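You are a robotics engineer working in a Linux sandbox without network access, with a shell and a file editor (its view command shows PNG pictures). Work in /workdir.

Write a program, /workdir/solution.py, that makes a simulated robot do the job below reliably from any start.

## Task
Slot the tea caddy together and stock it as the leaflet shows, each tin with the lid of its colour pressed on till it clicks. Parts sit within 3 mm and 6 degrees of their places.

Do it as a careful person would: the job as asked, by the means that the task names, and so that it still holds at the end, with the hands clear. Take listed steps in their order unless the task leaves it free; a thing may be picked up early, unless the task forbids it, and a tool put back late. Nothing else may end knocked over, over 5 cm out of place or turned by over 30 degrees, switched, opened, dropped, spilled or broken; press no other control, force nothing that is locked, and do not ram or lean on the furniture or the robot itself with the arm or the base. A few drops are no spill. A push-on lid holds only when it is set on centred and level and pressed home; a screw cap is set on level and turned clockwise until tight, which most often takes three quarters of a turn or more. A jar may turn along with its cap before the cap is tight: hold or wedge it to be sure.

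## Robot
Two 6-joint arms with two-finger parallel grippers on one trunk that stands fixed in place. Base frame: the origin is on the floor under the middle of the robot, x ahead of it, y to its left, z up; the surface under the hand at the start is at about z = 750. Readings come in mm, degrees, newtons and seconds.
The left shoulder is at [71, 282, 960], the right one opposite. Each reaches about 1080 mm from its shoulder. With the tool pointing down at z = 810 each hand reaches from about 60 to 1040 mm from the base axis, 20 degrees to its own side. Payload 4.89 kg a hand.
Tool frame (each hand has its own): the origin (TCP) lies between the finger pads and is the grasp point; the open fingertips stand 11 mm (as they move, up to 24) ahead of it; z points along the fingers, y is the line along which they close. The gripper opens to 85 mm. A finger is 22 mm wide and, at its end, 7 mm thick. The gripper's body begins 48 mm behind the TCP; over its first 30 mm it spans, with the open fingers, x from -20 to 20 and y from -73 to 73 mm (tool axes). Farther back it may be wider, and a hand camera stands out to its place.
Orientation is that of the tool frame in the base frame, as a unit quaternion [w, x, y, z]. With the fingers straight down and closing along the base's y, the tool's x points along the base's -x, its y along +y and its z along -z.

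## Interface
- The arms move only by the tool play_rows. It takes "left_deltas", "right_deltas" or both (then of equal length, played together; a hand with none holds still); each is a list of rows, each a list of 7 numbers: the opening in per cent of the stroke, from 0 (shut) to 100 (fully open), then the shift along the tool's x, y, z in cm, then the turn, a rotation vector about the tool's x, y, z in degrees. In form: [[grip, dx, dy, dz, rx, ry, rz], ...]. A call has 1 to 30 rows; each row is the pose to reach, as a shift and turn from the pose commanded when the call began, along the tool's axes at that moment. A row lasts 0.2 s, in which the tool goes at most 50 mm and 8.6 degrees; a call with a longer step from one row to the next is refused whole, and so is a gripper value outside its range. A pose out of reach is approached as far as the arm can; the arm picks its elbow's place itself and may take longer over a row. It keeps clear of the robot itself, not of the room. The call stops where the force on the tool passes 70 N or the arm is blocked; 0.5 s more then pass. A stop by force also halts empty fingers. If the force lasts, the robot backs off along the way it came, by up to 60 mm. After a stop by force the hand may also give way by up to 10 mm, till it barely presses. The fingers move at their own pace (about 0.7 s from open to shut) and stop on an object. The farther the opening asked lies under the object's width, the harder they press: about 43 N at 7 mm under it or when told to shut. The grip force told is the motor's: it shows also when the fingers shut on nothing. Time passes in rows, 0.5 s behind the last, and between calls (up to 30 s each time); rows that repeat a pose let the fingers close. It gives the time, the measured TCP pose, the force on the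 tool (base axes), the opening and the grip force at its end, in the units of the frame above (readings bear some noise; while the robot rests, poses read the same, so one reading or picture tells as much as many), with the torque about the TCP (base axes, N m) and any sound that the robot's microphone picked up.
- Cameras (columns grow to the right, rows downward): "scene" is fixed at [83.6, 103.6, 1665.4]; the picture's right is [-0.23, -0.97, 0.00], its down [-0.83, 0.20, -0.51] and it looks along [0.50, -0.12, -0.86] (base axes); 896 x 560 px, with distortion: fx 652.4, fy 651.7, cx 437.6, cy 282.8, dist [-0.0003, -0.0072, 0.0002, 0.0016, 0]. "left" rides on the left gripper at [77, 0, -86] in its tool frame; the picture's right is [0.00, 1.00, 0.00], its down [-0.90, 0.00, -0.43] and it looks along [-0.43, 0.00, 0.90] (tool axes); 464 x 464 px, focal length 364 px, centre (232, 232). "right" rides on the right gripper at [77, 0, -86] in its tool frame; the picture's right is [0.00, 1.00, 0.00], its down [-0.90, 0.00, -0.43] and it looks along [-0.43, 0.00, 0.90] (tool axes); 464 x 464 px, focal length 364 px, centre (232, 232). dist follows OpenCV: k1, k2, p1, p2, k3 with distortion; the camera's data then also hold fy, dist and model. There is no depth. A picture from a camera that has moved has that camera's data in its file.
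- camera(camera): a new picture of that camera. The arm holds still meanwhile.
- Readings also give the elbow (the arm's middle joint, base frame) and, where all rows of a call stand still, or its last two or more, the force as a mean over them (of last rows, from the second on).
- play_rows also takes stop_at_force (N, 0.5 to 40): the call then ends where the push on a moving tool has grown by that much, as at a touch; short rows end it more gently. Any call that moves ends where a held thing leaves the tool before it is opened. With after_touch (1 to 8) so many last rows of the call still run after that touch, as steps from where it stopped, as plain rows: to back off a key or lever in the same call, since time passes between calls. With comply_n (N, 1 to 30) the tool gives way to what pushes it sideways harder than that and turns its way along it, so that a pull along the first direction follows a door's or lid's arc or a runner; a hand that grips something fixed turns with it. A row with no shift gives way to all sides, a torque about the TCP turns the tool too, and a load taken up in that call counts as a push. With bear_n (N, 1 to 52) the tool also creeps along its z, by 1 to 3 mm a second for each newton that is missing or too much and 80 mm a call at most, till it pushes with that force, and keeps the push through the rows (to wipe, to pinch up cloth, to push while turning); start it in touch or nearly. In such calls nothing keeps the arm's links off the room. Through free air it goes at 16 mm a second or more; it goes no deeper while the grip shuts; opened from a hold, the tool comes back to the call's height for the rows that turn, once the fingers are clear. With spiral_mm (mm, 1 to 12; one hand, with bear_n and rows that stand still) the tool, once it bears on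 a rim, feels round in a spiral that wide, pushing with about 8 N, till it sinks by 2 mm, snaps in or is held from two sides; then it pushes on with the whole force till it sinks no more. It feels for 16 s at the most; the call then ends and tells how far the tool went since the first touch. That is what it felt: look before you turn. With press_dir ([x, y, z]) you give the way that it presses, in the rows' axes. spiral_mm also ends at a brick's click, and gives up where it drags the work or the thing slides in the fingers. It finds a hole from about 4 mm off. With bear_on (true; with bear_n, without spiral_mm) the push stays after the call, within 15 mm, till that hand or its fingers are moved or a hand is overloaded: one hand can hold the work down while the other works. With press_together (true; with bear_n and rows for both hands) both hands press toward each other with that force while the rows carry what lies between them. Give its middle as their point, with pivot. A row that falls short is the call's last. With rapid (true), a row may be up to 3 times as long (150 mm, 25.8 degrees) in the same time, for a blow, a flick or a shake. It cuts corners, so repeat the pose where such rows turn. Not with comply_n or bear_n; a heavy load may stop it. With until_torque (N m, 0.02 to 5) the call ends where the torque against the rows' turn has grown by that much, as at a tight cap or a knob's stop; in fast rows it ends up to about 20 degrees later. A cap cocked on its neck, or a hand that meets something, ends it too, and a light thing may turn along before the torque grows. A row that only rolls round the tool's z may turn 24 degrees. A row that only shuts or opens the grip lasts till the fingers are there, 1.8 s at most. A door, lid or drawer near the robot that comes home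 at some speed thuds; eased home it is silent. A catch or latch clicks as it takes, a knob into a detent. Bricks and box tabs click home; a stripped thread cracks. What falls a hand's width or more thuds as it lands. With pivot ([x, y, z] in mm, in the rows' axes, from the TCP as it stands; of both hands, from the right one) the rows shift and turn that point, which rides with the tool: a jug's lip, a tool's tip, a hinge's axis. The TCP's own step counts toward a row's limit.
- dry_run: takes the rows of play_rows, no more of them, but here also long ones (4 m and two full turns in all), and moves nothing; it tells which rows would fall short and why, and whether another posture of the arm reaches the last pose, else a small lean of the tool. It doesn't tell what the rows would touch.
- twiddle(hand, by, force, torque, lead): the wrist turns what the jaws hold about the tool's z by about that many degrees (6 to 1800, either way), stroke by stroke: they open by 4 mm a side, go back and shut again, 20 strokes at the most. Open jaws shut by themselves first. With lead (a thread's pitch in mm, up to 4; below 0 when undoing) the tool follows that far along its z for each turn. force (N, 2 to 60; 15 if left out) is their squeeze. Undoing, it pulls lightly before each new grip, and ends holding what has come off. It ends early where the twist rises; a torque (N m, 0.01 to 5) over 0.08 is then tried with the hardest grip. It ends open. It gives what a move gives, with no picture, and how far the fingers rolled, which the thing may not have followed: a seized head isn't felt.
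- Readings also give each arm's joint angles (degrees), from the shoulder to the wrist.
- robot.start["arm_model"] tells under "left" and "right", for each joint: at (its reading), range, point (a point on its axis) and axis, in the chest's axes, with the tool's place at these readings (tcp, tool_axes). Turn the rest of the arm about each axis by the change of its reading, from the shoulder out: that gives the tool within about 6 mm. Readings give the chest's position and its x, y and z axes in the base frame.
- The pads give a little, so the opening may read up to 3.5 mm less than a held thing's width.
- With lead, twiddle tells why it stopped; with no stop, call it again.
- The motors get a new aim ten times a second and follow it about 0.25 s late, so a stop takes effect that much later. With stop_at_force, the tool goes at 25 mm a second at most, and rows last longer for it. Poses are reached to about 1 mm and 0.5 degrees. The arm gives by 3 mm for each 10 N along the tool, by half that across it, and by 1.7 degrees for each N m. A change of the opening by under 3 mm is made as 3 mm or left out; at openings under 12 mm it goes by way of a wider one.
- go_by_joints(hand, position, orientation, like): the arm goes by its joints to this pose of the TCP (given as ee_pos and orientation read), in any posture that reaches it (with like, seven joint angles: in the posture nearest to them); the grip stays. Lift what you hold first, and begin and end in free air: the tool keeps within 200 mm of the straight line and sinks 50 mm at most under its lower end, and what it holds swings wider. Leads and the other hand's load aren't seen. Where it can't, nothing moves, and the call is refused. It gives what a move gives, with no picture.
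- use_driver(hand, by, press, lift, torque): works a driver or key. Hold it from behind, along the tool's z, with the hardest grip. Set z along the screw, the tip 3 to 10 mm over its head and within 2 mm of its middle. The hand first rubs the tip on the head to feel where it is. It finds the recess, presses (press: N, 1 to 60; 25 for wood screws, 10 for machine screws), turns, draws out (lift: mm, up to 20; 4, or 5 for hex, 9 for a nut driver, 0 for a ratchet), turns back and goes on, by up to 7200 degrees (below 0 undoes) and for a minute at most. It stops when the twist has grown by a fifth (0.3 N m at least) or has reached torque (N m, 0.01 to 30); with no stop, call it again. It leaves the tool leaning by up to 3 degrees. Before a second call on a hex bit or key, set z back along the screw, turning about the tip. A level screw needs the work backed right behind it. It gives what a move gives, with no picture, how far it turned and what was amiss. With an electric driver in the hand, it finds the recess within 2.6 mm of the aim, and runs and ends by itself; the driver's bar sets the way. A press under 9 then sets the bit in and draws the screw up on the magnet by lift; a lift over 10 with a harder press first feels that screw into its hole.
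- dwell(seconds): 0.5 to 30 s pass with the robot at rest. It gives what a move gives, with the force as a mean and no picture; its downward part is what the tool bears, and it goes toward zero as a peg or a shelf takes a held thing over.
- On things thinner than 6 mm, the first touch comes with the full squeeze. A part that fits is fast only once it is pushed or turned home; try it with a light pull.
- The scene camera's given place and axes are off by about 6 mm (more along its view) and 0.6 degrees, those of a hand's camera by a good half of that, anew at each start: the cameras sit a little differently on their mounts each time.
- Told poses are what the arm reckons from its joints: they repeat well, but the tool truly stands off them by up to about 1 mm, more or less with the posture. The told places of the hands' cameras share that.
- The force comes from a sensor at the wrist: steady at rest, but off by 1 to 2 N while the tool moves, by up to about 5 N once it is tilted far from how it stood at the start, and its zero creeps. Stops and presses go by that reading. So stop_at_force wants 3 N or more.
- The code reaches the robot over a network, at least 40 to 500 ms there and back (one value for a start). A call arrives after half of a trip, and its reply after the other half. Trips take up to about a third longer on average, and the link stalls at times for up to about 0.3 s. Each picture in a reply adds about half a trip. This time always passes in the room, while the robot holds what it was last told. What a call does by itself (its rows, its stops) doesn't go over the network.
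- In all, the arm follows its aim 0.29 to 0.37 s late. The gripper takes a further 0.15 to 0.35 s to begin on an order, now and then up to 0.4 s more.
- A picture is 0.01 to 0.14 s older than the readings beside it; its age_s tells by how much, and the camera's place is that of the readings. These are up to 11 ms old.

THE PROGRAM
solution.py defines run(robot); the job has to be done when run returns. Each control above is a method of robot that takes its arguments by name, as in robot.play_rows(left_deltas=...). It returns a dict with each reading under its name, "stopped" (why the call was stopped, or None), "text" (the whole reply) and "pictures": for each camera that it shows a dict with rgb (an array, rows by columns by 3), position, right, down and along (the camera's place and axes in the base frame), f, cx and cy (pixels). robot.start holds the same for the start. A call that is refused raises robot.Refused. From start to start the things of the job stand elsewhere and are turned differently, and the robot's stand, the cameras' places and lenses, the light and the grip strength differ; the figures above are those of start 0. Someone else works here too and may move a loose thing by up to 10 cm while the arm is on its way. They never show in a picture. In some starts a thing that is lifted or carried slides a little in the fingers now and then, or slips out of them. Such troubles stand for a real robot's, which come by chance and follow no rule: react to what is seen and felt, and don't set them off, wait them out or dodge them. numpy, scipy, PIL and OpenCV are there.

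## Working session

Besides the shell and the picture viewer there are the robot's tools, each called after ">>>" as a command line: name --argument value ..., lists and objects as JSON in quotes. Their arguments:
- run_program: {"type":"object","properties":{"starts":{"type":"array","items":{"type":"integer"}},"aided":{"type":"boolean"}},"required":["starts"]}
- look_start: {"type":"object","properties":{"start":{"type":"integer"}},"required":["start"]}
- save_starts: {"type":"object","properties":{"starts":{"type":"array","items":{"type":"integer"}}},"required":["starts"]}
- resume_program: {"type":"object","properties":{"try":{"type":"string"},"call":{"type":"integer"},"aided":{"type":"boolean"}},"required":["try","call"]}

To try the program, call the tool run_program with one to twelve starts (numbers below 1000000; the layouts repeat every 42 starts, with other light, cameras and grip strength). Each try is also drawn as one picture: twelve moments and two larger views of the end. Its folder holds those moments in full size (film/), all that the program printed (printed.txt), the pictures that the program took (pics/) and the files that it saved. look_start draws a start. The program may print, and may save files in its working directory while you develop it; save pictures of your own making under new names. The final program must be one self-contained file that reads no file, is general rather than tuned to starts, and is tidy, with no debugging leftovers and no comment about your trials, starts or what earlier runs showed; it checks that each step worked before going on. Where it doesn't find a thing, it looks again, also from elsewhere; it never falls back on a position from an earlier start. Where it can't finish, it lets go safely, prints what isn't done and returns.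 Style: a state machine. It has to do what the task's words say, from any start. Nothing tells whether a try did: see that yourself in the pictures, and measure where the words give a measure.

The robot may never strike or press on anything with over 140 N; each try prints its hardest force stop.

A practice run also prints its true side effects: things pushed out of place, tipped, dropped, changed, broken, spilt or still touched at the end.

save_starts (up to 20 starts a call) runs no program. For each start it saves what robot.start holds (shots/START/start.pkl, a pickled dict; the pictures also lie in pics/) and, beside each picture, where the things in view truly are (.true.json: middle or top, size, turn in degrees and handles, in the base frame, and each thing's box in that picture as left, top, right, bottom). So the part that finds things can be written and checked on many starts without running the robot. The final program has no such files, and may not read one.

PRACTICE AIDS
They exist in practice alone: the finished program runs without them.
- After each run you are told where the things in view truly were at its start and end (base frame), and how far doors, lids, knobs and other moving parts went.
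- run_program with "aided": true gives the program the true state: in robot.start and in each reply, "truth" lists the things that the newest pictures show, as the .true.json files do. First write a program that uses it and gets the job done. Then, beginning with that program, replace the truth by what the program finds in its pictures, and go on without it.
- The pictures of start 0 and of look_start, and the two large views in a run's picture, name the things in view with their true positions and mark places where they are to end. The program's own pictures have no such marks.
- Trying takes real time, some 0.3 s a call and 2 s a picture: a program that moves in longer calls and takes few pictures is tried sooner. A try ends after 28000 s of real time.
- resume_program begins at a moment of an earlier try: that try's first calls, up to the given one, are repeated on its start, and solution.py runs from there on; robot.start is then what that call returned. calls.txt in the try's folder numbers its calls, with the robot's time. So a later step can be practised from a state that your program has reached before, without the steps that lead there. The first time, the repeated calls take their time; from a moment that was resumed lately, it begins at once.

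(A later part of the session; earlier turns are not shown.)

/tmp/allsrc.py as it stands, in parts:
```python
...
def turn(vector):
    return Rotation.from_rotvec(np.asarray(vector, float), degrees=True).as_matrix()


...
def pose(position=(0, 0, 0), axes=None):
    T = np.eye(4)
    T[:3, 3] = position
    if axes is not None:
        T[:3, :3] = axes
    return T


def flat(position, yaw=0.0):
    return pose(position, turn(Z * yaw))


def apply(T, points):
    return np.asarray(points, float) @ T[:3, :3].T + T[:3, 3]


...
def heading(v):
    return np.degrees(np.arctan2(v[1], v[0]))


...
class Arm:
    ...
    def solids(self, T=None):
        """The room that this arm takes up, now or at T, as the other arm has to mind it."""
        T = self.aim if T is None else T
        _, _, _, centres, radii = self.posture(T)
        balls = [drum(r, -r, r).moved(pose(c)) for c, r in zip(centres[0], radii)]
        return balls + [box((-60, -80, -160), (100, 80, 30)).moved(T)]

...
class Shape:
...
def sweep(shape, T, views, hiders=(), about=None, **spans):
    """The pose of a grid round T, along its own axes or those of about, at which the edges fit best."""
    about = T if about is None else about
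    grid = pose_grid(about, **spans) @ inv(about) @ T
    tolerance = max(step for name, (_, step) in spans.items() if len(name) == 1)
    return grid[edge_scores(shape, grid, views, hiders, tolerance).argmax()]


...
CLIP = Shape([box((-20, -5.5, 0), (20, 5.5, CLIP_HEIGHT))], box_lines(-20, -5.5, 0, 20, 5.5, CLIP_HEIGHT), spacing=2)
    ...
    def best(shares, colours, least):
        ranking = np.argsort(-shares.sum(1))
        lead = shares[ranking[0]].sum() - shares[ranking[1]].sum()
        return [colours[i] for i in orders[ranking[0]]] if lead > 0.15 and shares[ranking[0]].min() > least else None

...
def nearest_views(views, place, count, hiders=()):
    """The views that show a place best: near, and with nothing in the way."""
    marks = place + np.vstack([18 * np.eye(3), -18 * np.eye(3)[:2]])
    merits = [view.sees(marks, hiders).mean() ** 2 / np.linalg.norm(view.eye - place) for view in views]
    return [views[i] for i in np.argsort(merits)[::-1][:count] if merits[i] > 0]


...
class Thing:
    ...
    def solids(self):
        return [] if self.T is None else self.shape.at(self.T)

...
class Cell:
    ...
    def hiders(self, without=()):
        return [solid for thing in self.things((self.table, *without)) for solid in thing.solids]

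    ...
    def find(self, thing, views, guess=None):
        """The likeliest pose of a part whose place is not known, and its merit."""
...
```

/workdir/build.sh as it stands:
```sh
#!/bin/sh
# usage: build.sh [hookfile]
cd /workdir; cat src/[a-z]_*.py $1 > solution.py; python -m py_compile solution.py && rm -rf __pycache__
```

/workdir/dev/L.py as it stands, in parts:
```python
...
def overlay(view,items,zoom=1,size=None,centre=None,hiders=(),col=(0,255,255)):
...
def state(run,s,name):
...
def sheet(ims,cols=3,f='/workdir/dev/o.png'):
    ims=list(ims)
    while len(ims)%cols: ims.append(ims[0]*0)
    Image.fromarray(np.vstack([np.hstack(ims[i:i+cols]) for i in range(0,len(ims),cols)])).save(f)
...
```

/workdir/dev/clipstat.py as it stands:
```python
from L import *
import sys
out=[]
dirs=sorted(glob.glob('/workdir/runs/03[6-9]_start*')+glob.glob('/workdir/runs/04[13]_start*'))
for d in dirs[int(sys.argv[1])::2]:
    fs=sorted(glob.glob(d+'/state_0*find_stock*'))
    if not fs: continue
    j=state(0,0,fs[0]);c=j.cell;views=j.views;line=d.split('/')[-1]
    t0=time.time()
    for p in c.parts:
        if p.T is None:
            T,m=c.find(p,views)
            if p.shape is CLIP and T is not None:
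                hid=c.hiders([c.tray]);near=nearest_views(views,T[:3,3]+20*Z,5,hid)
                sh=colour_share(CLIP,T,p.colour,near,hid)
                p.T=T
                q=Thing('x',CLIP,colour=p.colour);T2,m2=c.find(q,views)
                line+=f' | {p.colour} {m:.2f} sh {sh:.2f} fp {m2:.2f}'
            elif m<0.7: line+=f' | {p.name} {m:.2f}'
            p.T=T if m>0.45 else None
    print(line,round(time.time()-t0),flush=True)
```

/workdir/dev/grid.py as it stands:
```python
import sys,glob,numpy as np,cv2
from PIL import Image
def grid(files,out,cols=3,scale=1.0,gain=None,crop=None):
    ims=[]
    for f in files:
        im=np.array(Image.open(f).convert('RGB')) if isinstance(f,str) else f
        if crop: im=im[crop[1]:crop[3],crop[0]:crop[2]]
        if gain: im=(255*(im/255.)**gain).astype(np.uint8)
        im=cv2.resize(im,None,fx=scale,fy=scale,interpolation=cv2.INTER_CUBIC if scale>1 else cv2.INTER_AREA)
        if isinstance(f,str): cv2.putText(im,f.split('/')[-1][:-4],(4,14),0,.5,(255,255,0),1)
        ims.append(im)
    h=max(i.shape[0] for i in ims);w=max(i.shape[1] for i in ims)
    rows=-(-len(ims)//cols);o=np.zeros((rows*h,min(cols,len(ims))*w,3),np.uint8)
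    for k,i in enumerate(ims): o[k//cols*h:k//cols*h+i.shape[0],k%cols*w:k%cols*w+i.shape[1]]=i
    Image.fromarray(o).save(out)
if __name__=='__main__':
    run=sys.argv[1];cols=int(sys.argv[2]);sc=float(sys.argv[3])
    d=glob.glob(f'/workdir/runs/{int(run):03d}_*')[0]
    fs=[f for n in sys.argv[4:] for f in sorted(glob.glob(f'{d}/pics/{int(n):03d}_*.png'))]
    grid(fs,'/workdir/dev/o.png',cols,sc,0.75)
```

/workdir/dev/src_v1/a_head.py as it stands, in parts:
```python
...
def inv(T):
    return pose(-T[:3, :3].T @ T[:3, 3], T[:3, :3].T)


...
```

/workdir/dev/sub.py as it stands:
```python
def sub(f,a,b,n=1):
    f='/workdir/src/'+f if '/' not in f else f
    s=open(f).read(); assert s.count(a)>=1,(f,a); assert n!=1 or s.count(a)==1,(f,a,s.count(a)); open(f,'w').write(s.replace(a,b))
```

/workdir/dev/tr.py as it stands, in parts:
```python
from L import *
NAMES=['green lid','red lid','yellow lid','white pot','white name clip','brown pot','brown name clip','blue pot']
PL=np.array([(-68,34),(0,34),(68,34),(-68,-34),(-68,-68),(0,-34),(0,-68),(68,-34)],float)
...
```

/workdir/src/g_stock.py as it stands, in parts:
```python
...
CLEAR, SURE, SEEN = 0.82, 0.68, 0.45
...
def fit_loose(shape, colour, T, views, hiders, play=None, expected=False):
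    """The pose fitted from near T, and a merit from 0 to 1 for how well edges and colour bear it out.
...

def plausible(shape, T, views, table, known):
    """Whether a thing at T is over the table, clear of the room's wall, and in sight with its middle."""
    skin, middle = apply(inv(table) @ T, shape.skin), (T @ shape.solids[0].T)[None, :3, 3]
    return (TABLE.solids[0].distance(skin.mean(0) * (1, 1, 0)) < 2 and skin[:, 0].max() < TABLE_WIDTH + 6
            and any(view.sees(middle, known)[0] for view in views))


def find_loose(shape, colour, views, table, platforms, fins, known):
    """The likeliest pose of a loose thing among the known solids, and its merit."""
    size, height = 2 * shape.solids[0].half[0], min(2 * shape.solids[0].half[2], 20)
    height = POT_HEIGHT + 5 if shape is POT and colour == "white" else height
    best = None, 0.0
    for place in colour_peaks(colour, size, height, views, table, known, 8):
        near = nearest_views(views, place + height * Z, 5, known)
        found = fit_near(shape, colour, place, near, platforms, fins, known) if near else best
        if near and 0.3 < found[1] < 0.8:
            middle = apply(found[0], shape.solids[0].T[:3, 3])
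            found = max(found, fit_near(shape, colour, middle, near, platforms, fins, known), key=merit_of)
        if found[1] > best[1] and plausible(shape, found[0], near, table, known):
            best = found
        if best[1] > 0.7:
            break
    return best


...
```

```bash
cd /workdir; sed -n 222,258p runs/043_start222/log.txt | cut -c1-140; sed -n 212,292p runs/043_start223/log.txt | cut -c1-140; grep -n "def route" -A62 src/c_arm.py
```

```text
DROP in lift yellow tin [-1.5, -1.5, -4.5, 3.8, 5.4, 0.0]
   heard 388 thud
sight yellow tin call 391 pic 100 t 963 
   fit yellow tin 1 0.0 [2.3, 0.3]
survey yellow tin call 393 pic 101 t 965 the yellow tin is not to be found
   find yellow tin 3 0.86 ([362.8, 391.0, 25.6], 90)
sight yellow tin call 403 pic 104 t 1002 
   fit yellow tin 1 0.93 [1.8, 0.8]
   plan right STOPOVER 13.7 lean 30 open 63.0
   fit_level 1 0.7 [1.1, 0.6]
   fit yellow tin 2 0.86 [1.4, 0.1]
   fit_level 1 0.88 [0.3, 0.2]
   fit_held [0.4, 0.3, -0.9]
   feel 6 True 0.2 [-1.0, -0.2, 2.5]
sight yellow tin call 421 pic 107 t 1078 
   fit yellow tin 1 0.91 [3.8, 0.1]
   plan left STOPOVER 12.9 lean 25 open 63.0
   fit_level 1 0.72 [0.4, 0.1]
   fit yellow tin 2 0.76 [0.1, 0.0]
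recover yellow tin call 432 pic 109 t 1116 the left arm finds no free way
   feel 25 False 84.4 [0.6, -0.7, 0.0]
replan yellow tin call 434 pic 109 t 1122 
recover yellow tin call 434 pic 109 t 1122 the left arm finds no free way
   feel 25 False 89.5 [0.1, -1.2, -0.2]
replan yellow tin call 436 pic 109 t 1125 
recover yellow tin call 436 pic 109 t 1125 the left arm finds no free way
   feel 25 False 94.6 [0.5, -0.7, 0.4]
put_back yellow tin call 438 pic 109 t 1128 
   fit_held [-0.8, 0.8, -0.3]
   feel 6 True -0.6 [0.6, -0.7, 1.7]
sight yellow tin call 445 pic 110 t 1142 
   fit yellow tin 1 0.91 [1.3, 0.2]
   plan left STOPOVER 8.9 lean 29 open 63.0
   fit_level 1 0.88 [0.1, 0.0]
   fit yellow tin 2 0.89 [0.1, 0.0]
   fit_held [-0.5, 0.4, -0.4]
   feel 6 True 0.2 [0.4, 0.1, 1.3]
DROP in carry blue name clip 6 11
   feel 25 False 0.2 [-0.5, -1.0, 0.7]
survey blue name clip call 396 pic 105 t 948 the blue name clip is not to be found
   find blue name clip 3 0.66 ([435.3, 101.6, 14.0], 90)
   find blue name clip 4 0.56 ([435.3, 101.7, 11.5], 90)
   find blue name clip 5 0.51 ([435.2, 101.7, 11.5], 90)
   find blue name clip 6 0.53 ([435.3, 101.6, 11.5], 90)
survey blue name clip call 412 pic 111 t 994 the blue name clip is not to be found
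   find blue name clip 14 0.64 ([435.5, 101.9, 11.5], 90)
   find blue name clip 15 0.5 ([435.2, 101.8, 11.5], 90)
   find blue name clip 16 0.54 ([431.9, 97.8, 11.5], 90)
   find blue name clip 17 0.52 ([431.9, 97.8, 11.5], 90)
survey blue name clip call 436 pic 122 t 1051 the blue name clip is not to be found
   find blue name clip 28 0.51 ([432.0, 97.8, 11.5], 90)
   find blue name clip 29 0.41 ([435.3, 102.4, 11.5], 90)
   find blue name clip 30 0.65 ([431.9, 98.4, 12.4], 90)
   find blue name clip 31 0.56 ([432.0, 97.9, 11.5], 90)
sight blue name clip call 472 pic 136 t 1157 
   fit blue name clip 1 0.37 [7.0, 5.5]
   fit blue name clip 2 0.5 [4.0, 8.6]
   fit blue name clip 3 0.4 [0.6, 1.2]
   slot 0.028
   slot 0.071
   plan right STOPOVER 16.3 lean 42 open 51.0
   fit_level 1 0.33 [3.4, 1.5]
recover blue name clip call 482 pic 140 t 1191 the blue name clip is no longer where it was
   feel 25 False 0.4 [-0.7, 1.4, 0.3]
sight blue name clip call 484 pic 140 t 1196 
   fit blue name clip 1 0.67 [0.7, 4.2]
   fit blue name clip 2 0.47 [0.8, 1.0]
survey blue name clip call 491 pic 142 t 1215 the blue name clip is not to be found
   find blue name clip 3 0.65 ([434.9, 101.4, 14.2], 90)
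   find blue name clip 4 0.52 ([435.0, 101.5, 11.5], 90)
   find blue name clip 5 0.5 ([434.9, 101.5, 11.5], 90)
   find blue name clip 6 0.55 ([435.0, 101.6, 11.5], 90)
survey blue name clip call 505 pic 148 t 1252 the blue name clip is not to be found
   find blue name clip 14 0.65 ([435.3, 101.9, 11.5], 90)
   find blue name clip 15 0.55 ([435.0, 101.5, 11.5], 90)
   find blue name clip 16 0.51 ([431.2, 97.9, 11.5], 90)
   find blue name clip 17 0.49 ([431.4, 97.9, 11.5], 90)
survey blue name clip call 529 pic 159 t 1305 the blue name clip is not to be found
   find blue name clip 28 0.46 ([435.2, 102.1, 11.5], 90)
   find blue name clip 29 0.53 ([441.2, 107.5, 11.1], 88)
   find blue name clip 30 0.53 ([441.2, 107.5, 11.1], 88)
   find blue name clip 31 0.6 ([428.0, 90.1, 12.8], 91)
sight blue name clip call 565 pic 173 t 1400 
   fit blue name clip 1 0.7 [7.3, 7.5]
   fit blue name clip 2 0.49 [6.4, 6.3]
   fit blue name clip 3 0.58 [2.8, 8.3]
   slot 0.166
   slot 0.035
   plan right STOPOVER 18.8 lean 20 open 51.0
   fit_level 1 0.89 [1.3, 2.5]
   fit blue name clip 4 0.85 [1.7, 5.6]
   fit_level 1 0.93 [0.3, 0.1]
   feel 8 True 12.7 [2.1, 4.3, -1.0]
recover blue name clip call 577 pic 177 t 1459 a finger met something beside the blue name clip
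   feel 25 False 0.6 [-0.3, 1.2, -0.2]
sight blue name clip call 579 pic 177 t 1464 
   fit blue name clip 1 0.91 [0.7, 2.1]
   fit blue name clip 2 0.88 [0.7, 2.4]
   slot 0.171
   slot 0.022
   plan right STOPOVER 22.8 lean 23 open 51.0
   fit_level 1 0.98 [0.5, 0.2]
   fit blue name clip 3 0.88 [0.3, 0.4]
   fit_level 1 0.97 [0.2, 0.2]
   feel 8 True 2.7 [2.0, 3.7, -0.1]
   fit_held [0.2, 1.9, -2.6]
   feel 6 True -0.9 [0.2, -0.4, 1.6]
sight blue name clip call 602 pic 181 t 1550 
   fit blue name clip 1 1.0 [1.2, 1.2]
   fit blue name clip 2 0.88 [0.8, 1.2]
   slot None
   slot 0.056
   plan right STOPOVER 19.7 lean 45 open 51.0
   fit_level 1 0.98 [0.1, 0.0]
   fit blue name clip 3 0.88 [0.1, 0.0]
   fit_level 1 0.97 [0.0, 0.1]
   fit_held [-1.2, 1.8, 4.4]
replan blue name clip call 624 pic 185 t 1608 
144:    def route(self, goal, solids, start=None, points=None):
145-        """Poses to pass on a free way to goal, or None. What the hand holds is kept well over the table if it can be."""
146-        start = self.aim if start is None else start
147-        points = self.swept() if points is None else points
148-        ends = np.array([start, goal])
149-        need_hand = np.minimum(self.hand_clearance(ends, points, solids) - 0.5, 18.0)
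150-        need_arm = min(self.arm_clearance(ends, solids).min() - 1, 0.0)
151-        if self.arm_clearance(goal, solids)[0] < -ARM_MARGIN / 2:
152-            return None
153-
154-        def free(A, B):
155-            path = np.array([A] + self.leg(A, B, 12.0))
156-            if np.abs(np.diff(self.posture(path)[2])).max() > 90:
157-                return False
158-            if A is start and need_arm < -100:
159-                path = path[np.argmax(self.posture(path)[0] > 0):]
160-            if self.arm_clearance(path, solids).min() < max(need_arm, -100):
161-                return False
162-            away = np.linalg.norm(path[:, None, :3, 3] - ends[:, :3, 3], axis=-1)
163-            need = np.minimum((need_hand + 0.15 * np.maximum(away - 70, 0)).min(1), 18.0)
164-            return (self.hand_clearance(path, points, solids) >= need).all()
165-
166-        def exits(T, height):
167-            rise = max(height - T[2, 3], 0.0)
168-            inward = unit((self.shoulder - T[:3, 3]) * (1, 1, 0))
169-            for way in (Z, Z + 0.35 * inward, T[:3, 2] / min(T[2, 2], -0.5), Z + inward, Z - 0.5 * inward):
170-                yield shifted(T, rise * way)
171-
172-        def inland(place):
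173-            return nearest(place * (1, 1, 0) + (TABLE_Z - 20) * Z + 130 * np.array([X, -X, Y, -Y]), solids).max() < 1
174-
175-        if free(start, goal):
176-            return [goal]
177-        middles = [self.shoulder + turn(-Z * self.side * bearing) @ (radius * X)
178-                   for bearing, radius in itertools.product((30, 55, 5), (520, 380))]
179-        rounds = [middles] if self.load is None else [[ends[:, :3, 3].mean(0), *filter(inland, middles)], middles]
180-        for places, height in itertools.product(rounds, (900.0, 960.0, 1030.0, 1110.0)):
181-            up = next((T for T in exits(start, height) if free(start, T)), None)
182-            over = next((T for T in exits(goal, height) if free(T, goal)), None)
183-            if up is None or over is None:
184-                continue
185-            if free(up, over):
186-                return [up, over, goal]
187-            for place in places:
188-                first, second = (lifted(pose(place, T[:3, :3]), height + 40) for T in (up, over))
189-                if free(up, first) and free(first, second) and free(second, over):
190-                    return [up, first, second, over, goal]
191-        return None
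192-
193-    def play(self, poses, grip=None, **options):
194-        """One call of rows through these poses. Returns why it stopped, or None."""
195-        self.grip = self.grip if grip is None else min(grip, STROKE)
196-        steps = [inv(self.aim) @ T for T in poses]
197-        rows = [[100 * self.grip / STROKE, *map(float, D[:3, 3] / 10), *map(float, turn_of(D))] for D in steps]
198-        reply = self.robot.play_rows(**{self.hand + "_deltas": rows}, **options)
199-        self.readings.update(reply)
200-        self.heard += re.findall(r"heard: (.*)", reply["text"])
201-        stopped, tool = reply["stopped"], self.tool
202-        if stopped and "row's line" in stopped:
203-            line = [between(A, B, s) for A, B in zip([self.aim] + poses, poses) for s in np.linspace(0, 1, 21)]
204-            self.aim = min(line, key=lambda T: sum(apart(T, tool)))
205-        else:
206-            self.aim = tool if stopped else poses[-1]
```

```bash
cd /workdir/dev; ls ../runs/043_start223/ | grep -E "state_(4|5[0-7])" | tr '\n' ' '; cat > t2.py <<'E'
from L import *
j=state(43,223,'579_sight');c=j.cell;t=j.thing;print(t.T, apply(inv(c.table.T),t.middle));Tt=t.T
j=state(43,223,'472_sight');c=j.cell;t=j.thing;print(t.T)
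ims=[]
hid=c.hiders([t])
near=nearest_views(j.views,t.middle,6,hid)
for T in (t.T,Tt):
  for v in near: ims.append(overlay(v,[(CLIP,T)],2,240,hiders=hid))
sheet(ims,6)
E
python t2.py
```

```text
state_406_find_stock.pkl state_429_find_stock.pkl state_464_find_stock.pkl state_472_sight.pkl state_479_choose.pkl state_482_recover.pkl state_484_sight.pkl state_497_find_stock.pkl state_522_find_stock.pkl state_557_find_stock.pkl state_565_sight.pkl state_572_choose.pkl state_577_recover.pkl state_579_sight.pkl [[   0.37   -0.15    0.92  589.22]
 [  -0.84    0.37    0.4  -187.32]
 [  -0.4    -0.92    0.01  767.61]
 [   0.      0.      0.      1.  ]] [430.95  91.7   19.11]
[[   0.62    0.     -0.78  603.95]
 [  -0.78   -0.     -0.62 -179.45]
 [  -0.      1.      0.    760.1 ]
 [   0.      0.      0.      1.  ]]
```

View /workdir/dev/o.png

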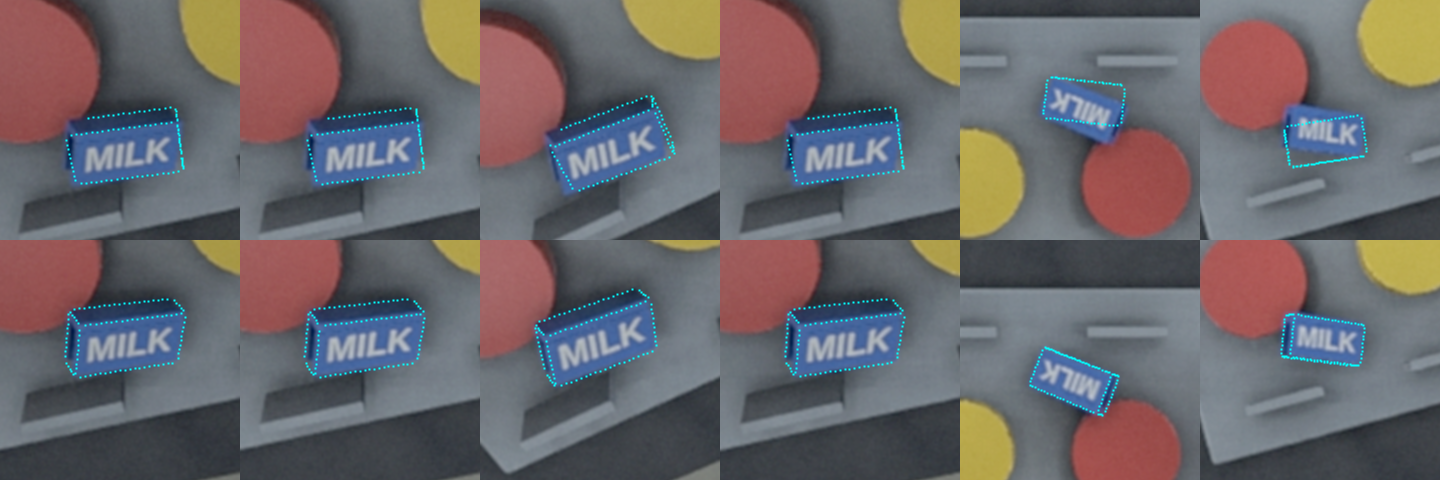

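```bash
cd /workdir/dev; cat > t.py <<'E'
from sub import sub
sub('g_stock.py','''def plausible(shape''','''def fit_leaning(clip, colour, T, views, known):
    """The likeliest pose of a clip near T that has one end or one side up on something, and its merit."""
    about = flat(apply(T, clip.solids[0].T[:3, 3]), heading(T[:3, 0]))
    raised = pose(5 * Z) @ about
    found = []
    for axis, angle in itertools.product((X, Y), (-36, -24, -12, 12, 24, 36)):
        start = raised @ pose(axes=turn(axis * angle)) @ inv(about) @ T
        start = sweep(clip, start, views, known, raised, x=(8, 2), y=(10, 2), z=(5, 2.5), rz=(15, 7.5))
        found.append(fit_loose(clip, colour, start, views, known))
    return max(found, key=merit_of)


def plausible(shape''')
sub('g_stock.py','''        if found[1] > best[1] and plausible''','''        if shape is CLIP and 0.3 < found[1] < SURE:
            found = max(found, fit_leaning(shape, colour, found[0], near, known), key=merit_of)
        if found[1] > best[1] and plausible''')
E
python t.py; cat > t2.py <<'E'
from L import *
Tt=state(43,223,'579_sight').thing.middle
for n in ('406','429','464','497','522','557'):
    j=state(43,223,n+'_find_stock');c=j.cell;t=j.thing;t0=time.time();T,m=c.find(t,j.views);t.T=T;print(n,round(m,2),t.middle-Tt,T[2,:3],round(time.time()-t0,1))
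for n in sorted(glob.glob('/workdir/runs/043_start224/state_*find_stock*'))[1:]:
    j=state(0,0,n);c=j.cell;t=[p for p in c.parts if p.name=='brown name clip'][0];t.T=None;t0=time.time();T,m=c.find(t,j.views);t.T=T;print(n[-20:],round(m,2),T is not None and t.middle,round(time.time()-t0,1))
E
python t2.py
(OMP_NUM_THREADS=1 timeout 500 python clipstat.py 0 > /tmp/c0.txt 2>&1 &  OMP_NUM_THREADS=1 timeout 500 python clipstat.py 1 > /tmp/c1.txt 2>&1; wait); cat /tmp/c0.txt /tmp/c1.txt | sort | grep -E " 0\.[0-6][0-9] sh|fp 0\.[4-9]|rror"; cat /tmp/c[01].txt | wc -l
```

```text
406 0.83 [0.17 0.43 0.21] [-0.37  0.93 -0.  ] 2.2
429 0.87 [0.23 0.59 0.41] [-0.38  0.93 -0.  ] 3.8
464 0.83 [0.3  0.57 0.32] [-0.38  0.92 -0.  ] 4.2
497 0.82 [-0.04  0.55  0.29] [-0.37  0.93  0.01] 2.1
522 0.91 [0.16 0.58 0.46] [-0.39  0.92  0.  ] 3.7
557 0.85 [0.24 0.56 0.33] [-0.39  0.92 -0.  ] 4.3
e_069_find_stock.pkl 0.73 [655.96 -87.82 765.74] 1.5
e_198_find_stock.pkl 0.38 [689.52 343.51 767.35] 4.8
e_216_find_stock.pkl 0.78 [656.15 -87.81 765.76] 1.0
e_251_find_stock.pkl 0.7 [655.99 -87.91 765.75] 1.5
e_394_find_stock.pkl 0.74 [656.09 -87.61 765.76] 1.0
e_431_find_stock.pkl 0.72 [656.   -87.83 765.74] 1.5
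e_449_find_stock.pkl 0.72 [655.81 -87.97 765.77] 1.0
e_486_find_stock.pkl 0.75 [655.95 -87.82 765.74] 1.4
e_504_find_stock.pkl 0.79 [655.83 -87.84 765.76] 1.0
e_539_find_stock.pkl 0.8 [656.07 -87.75 764.5 ] 1.4
036_start142 | white 0.77 sh 0.65 fp 0.52 | brown 0.84 sh 0.69 fp 0.00 | blue 0.82 sh 0.66 fp 0.00 14
037_start146 | white 0.77 sh 0.36 fp 0.45 | brown 0.75 sh 0.62 fp 0.00 | blue 0.91 sh 0.60 fp 0.00 18
037_start152 | white 0.78 sh 0.37 fp 0.40 | brown 0.78 sh 0.77 fp 0.00 | blue 0.80 sh 0.77 fp 0.00 13
037_start153 | white 0.92 sh 0.48 fp 0.40 | brown 0.78 sh 0.65 fp 0.00 | blue 0.85 sh 0.77 fp 0.00 20
038_start174 | green tin 0.61 | yellow tin 0.66 | brown pot 0.64 | white 0.64 sh 0.62 fp 0.04 | brown 0.81 sh 0.72 fp 0.00 | blue 0.81 sh 0.69 fp 0.00 10
041_start193 | white 0.80 sh 0.70 fp 0.70 | brown 0.73 sh 0.59 fp 0.00 | blue 0.90 sh 0.74 fp 0.00 16
041_start194 | blue pot 0.68 | white 0.63 sh 0.63 fp 0.34 | brown 0.84 sh 0.75 fp 0.00 | blue 0.78 sh 0.71 fp 0.00 20
043_start221 | white 0.87 sh 0.48 fp 0.42 | brown 0.90 sh 0.52 fp 0.00 | blue 0.88 sh 0.69 fp 0.00 11
043_start224 | white 0.67 sh 0.70 fp 0.16 | brown 0.78 sh 0.43 fp 0.00 | blue 0.79 sh 0.76 fp 0.00 22
72
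```

```bash
cd /workdir; ./build.sh dev/hook.py; python -c "import ast;ast.parse(open('solution.py').read())"; grep -c "def BEFORE" solution.py
```

```text
0
```

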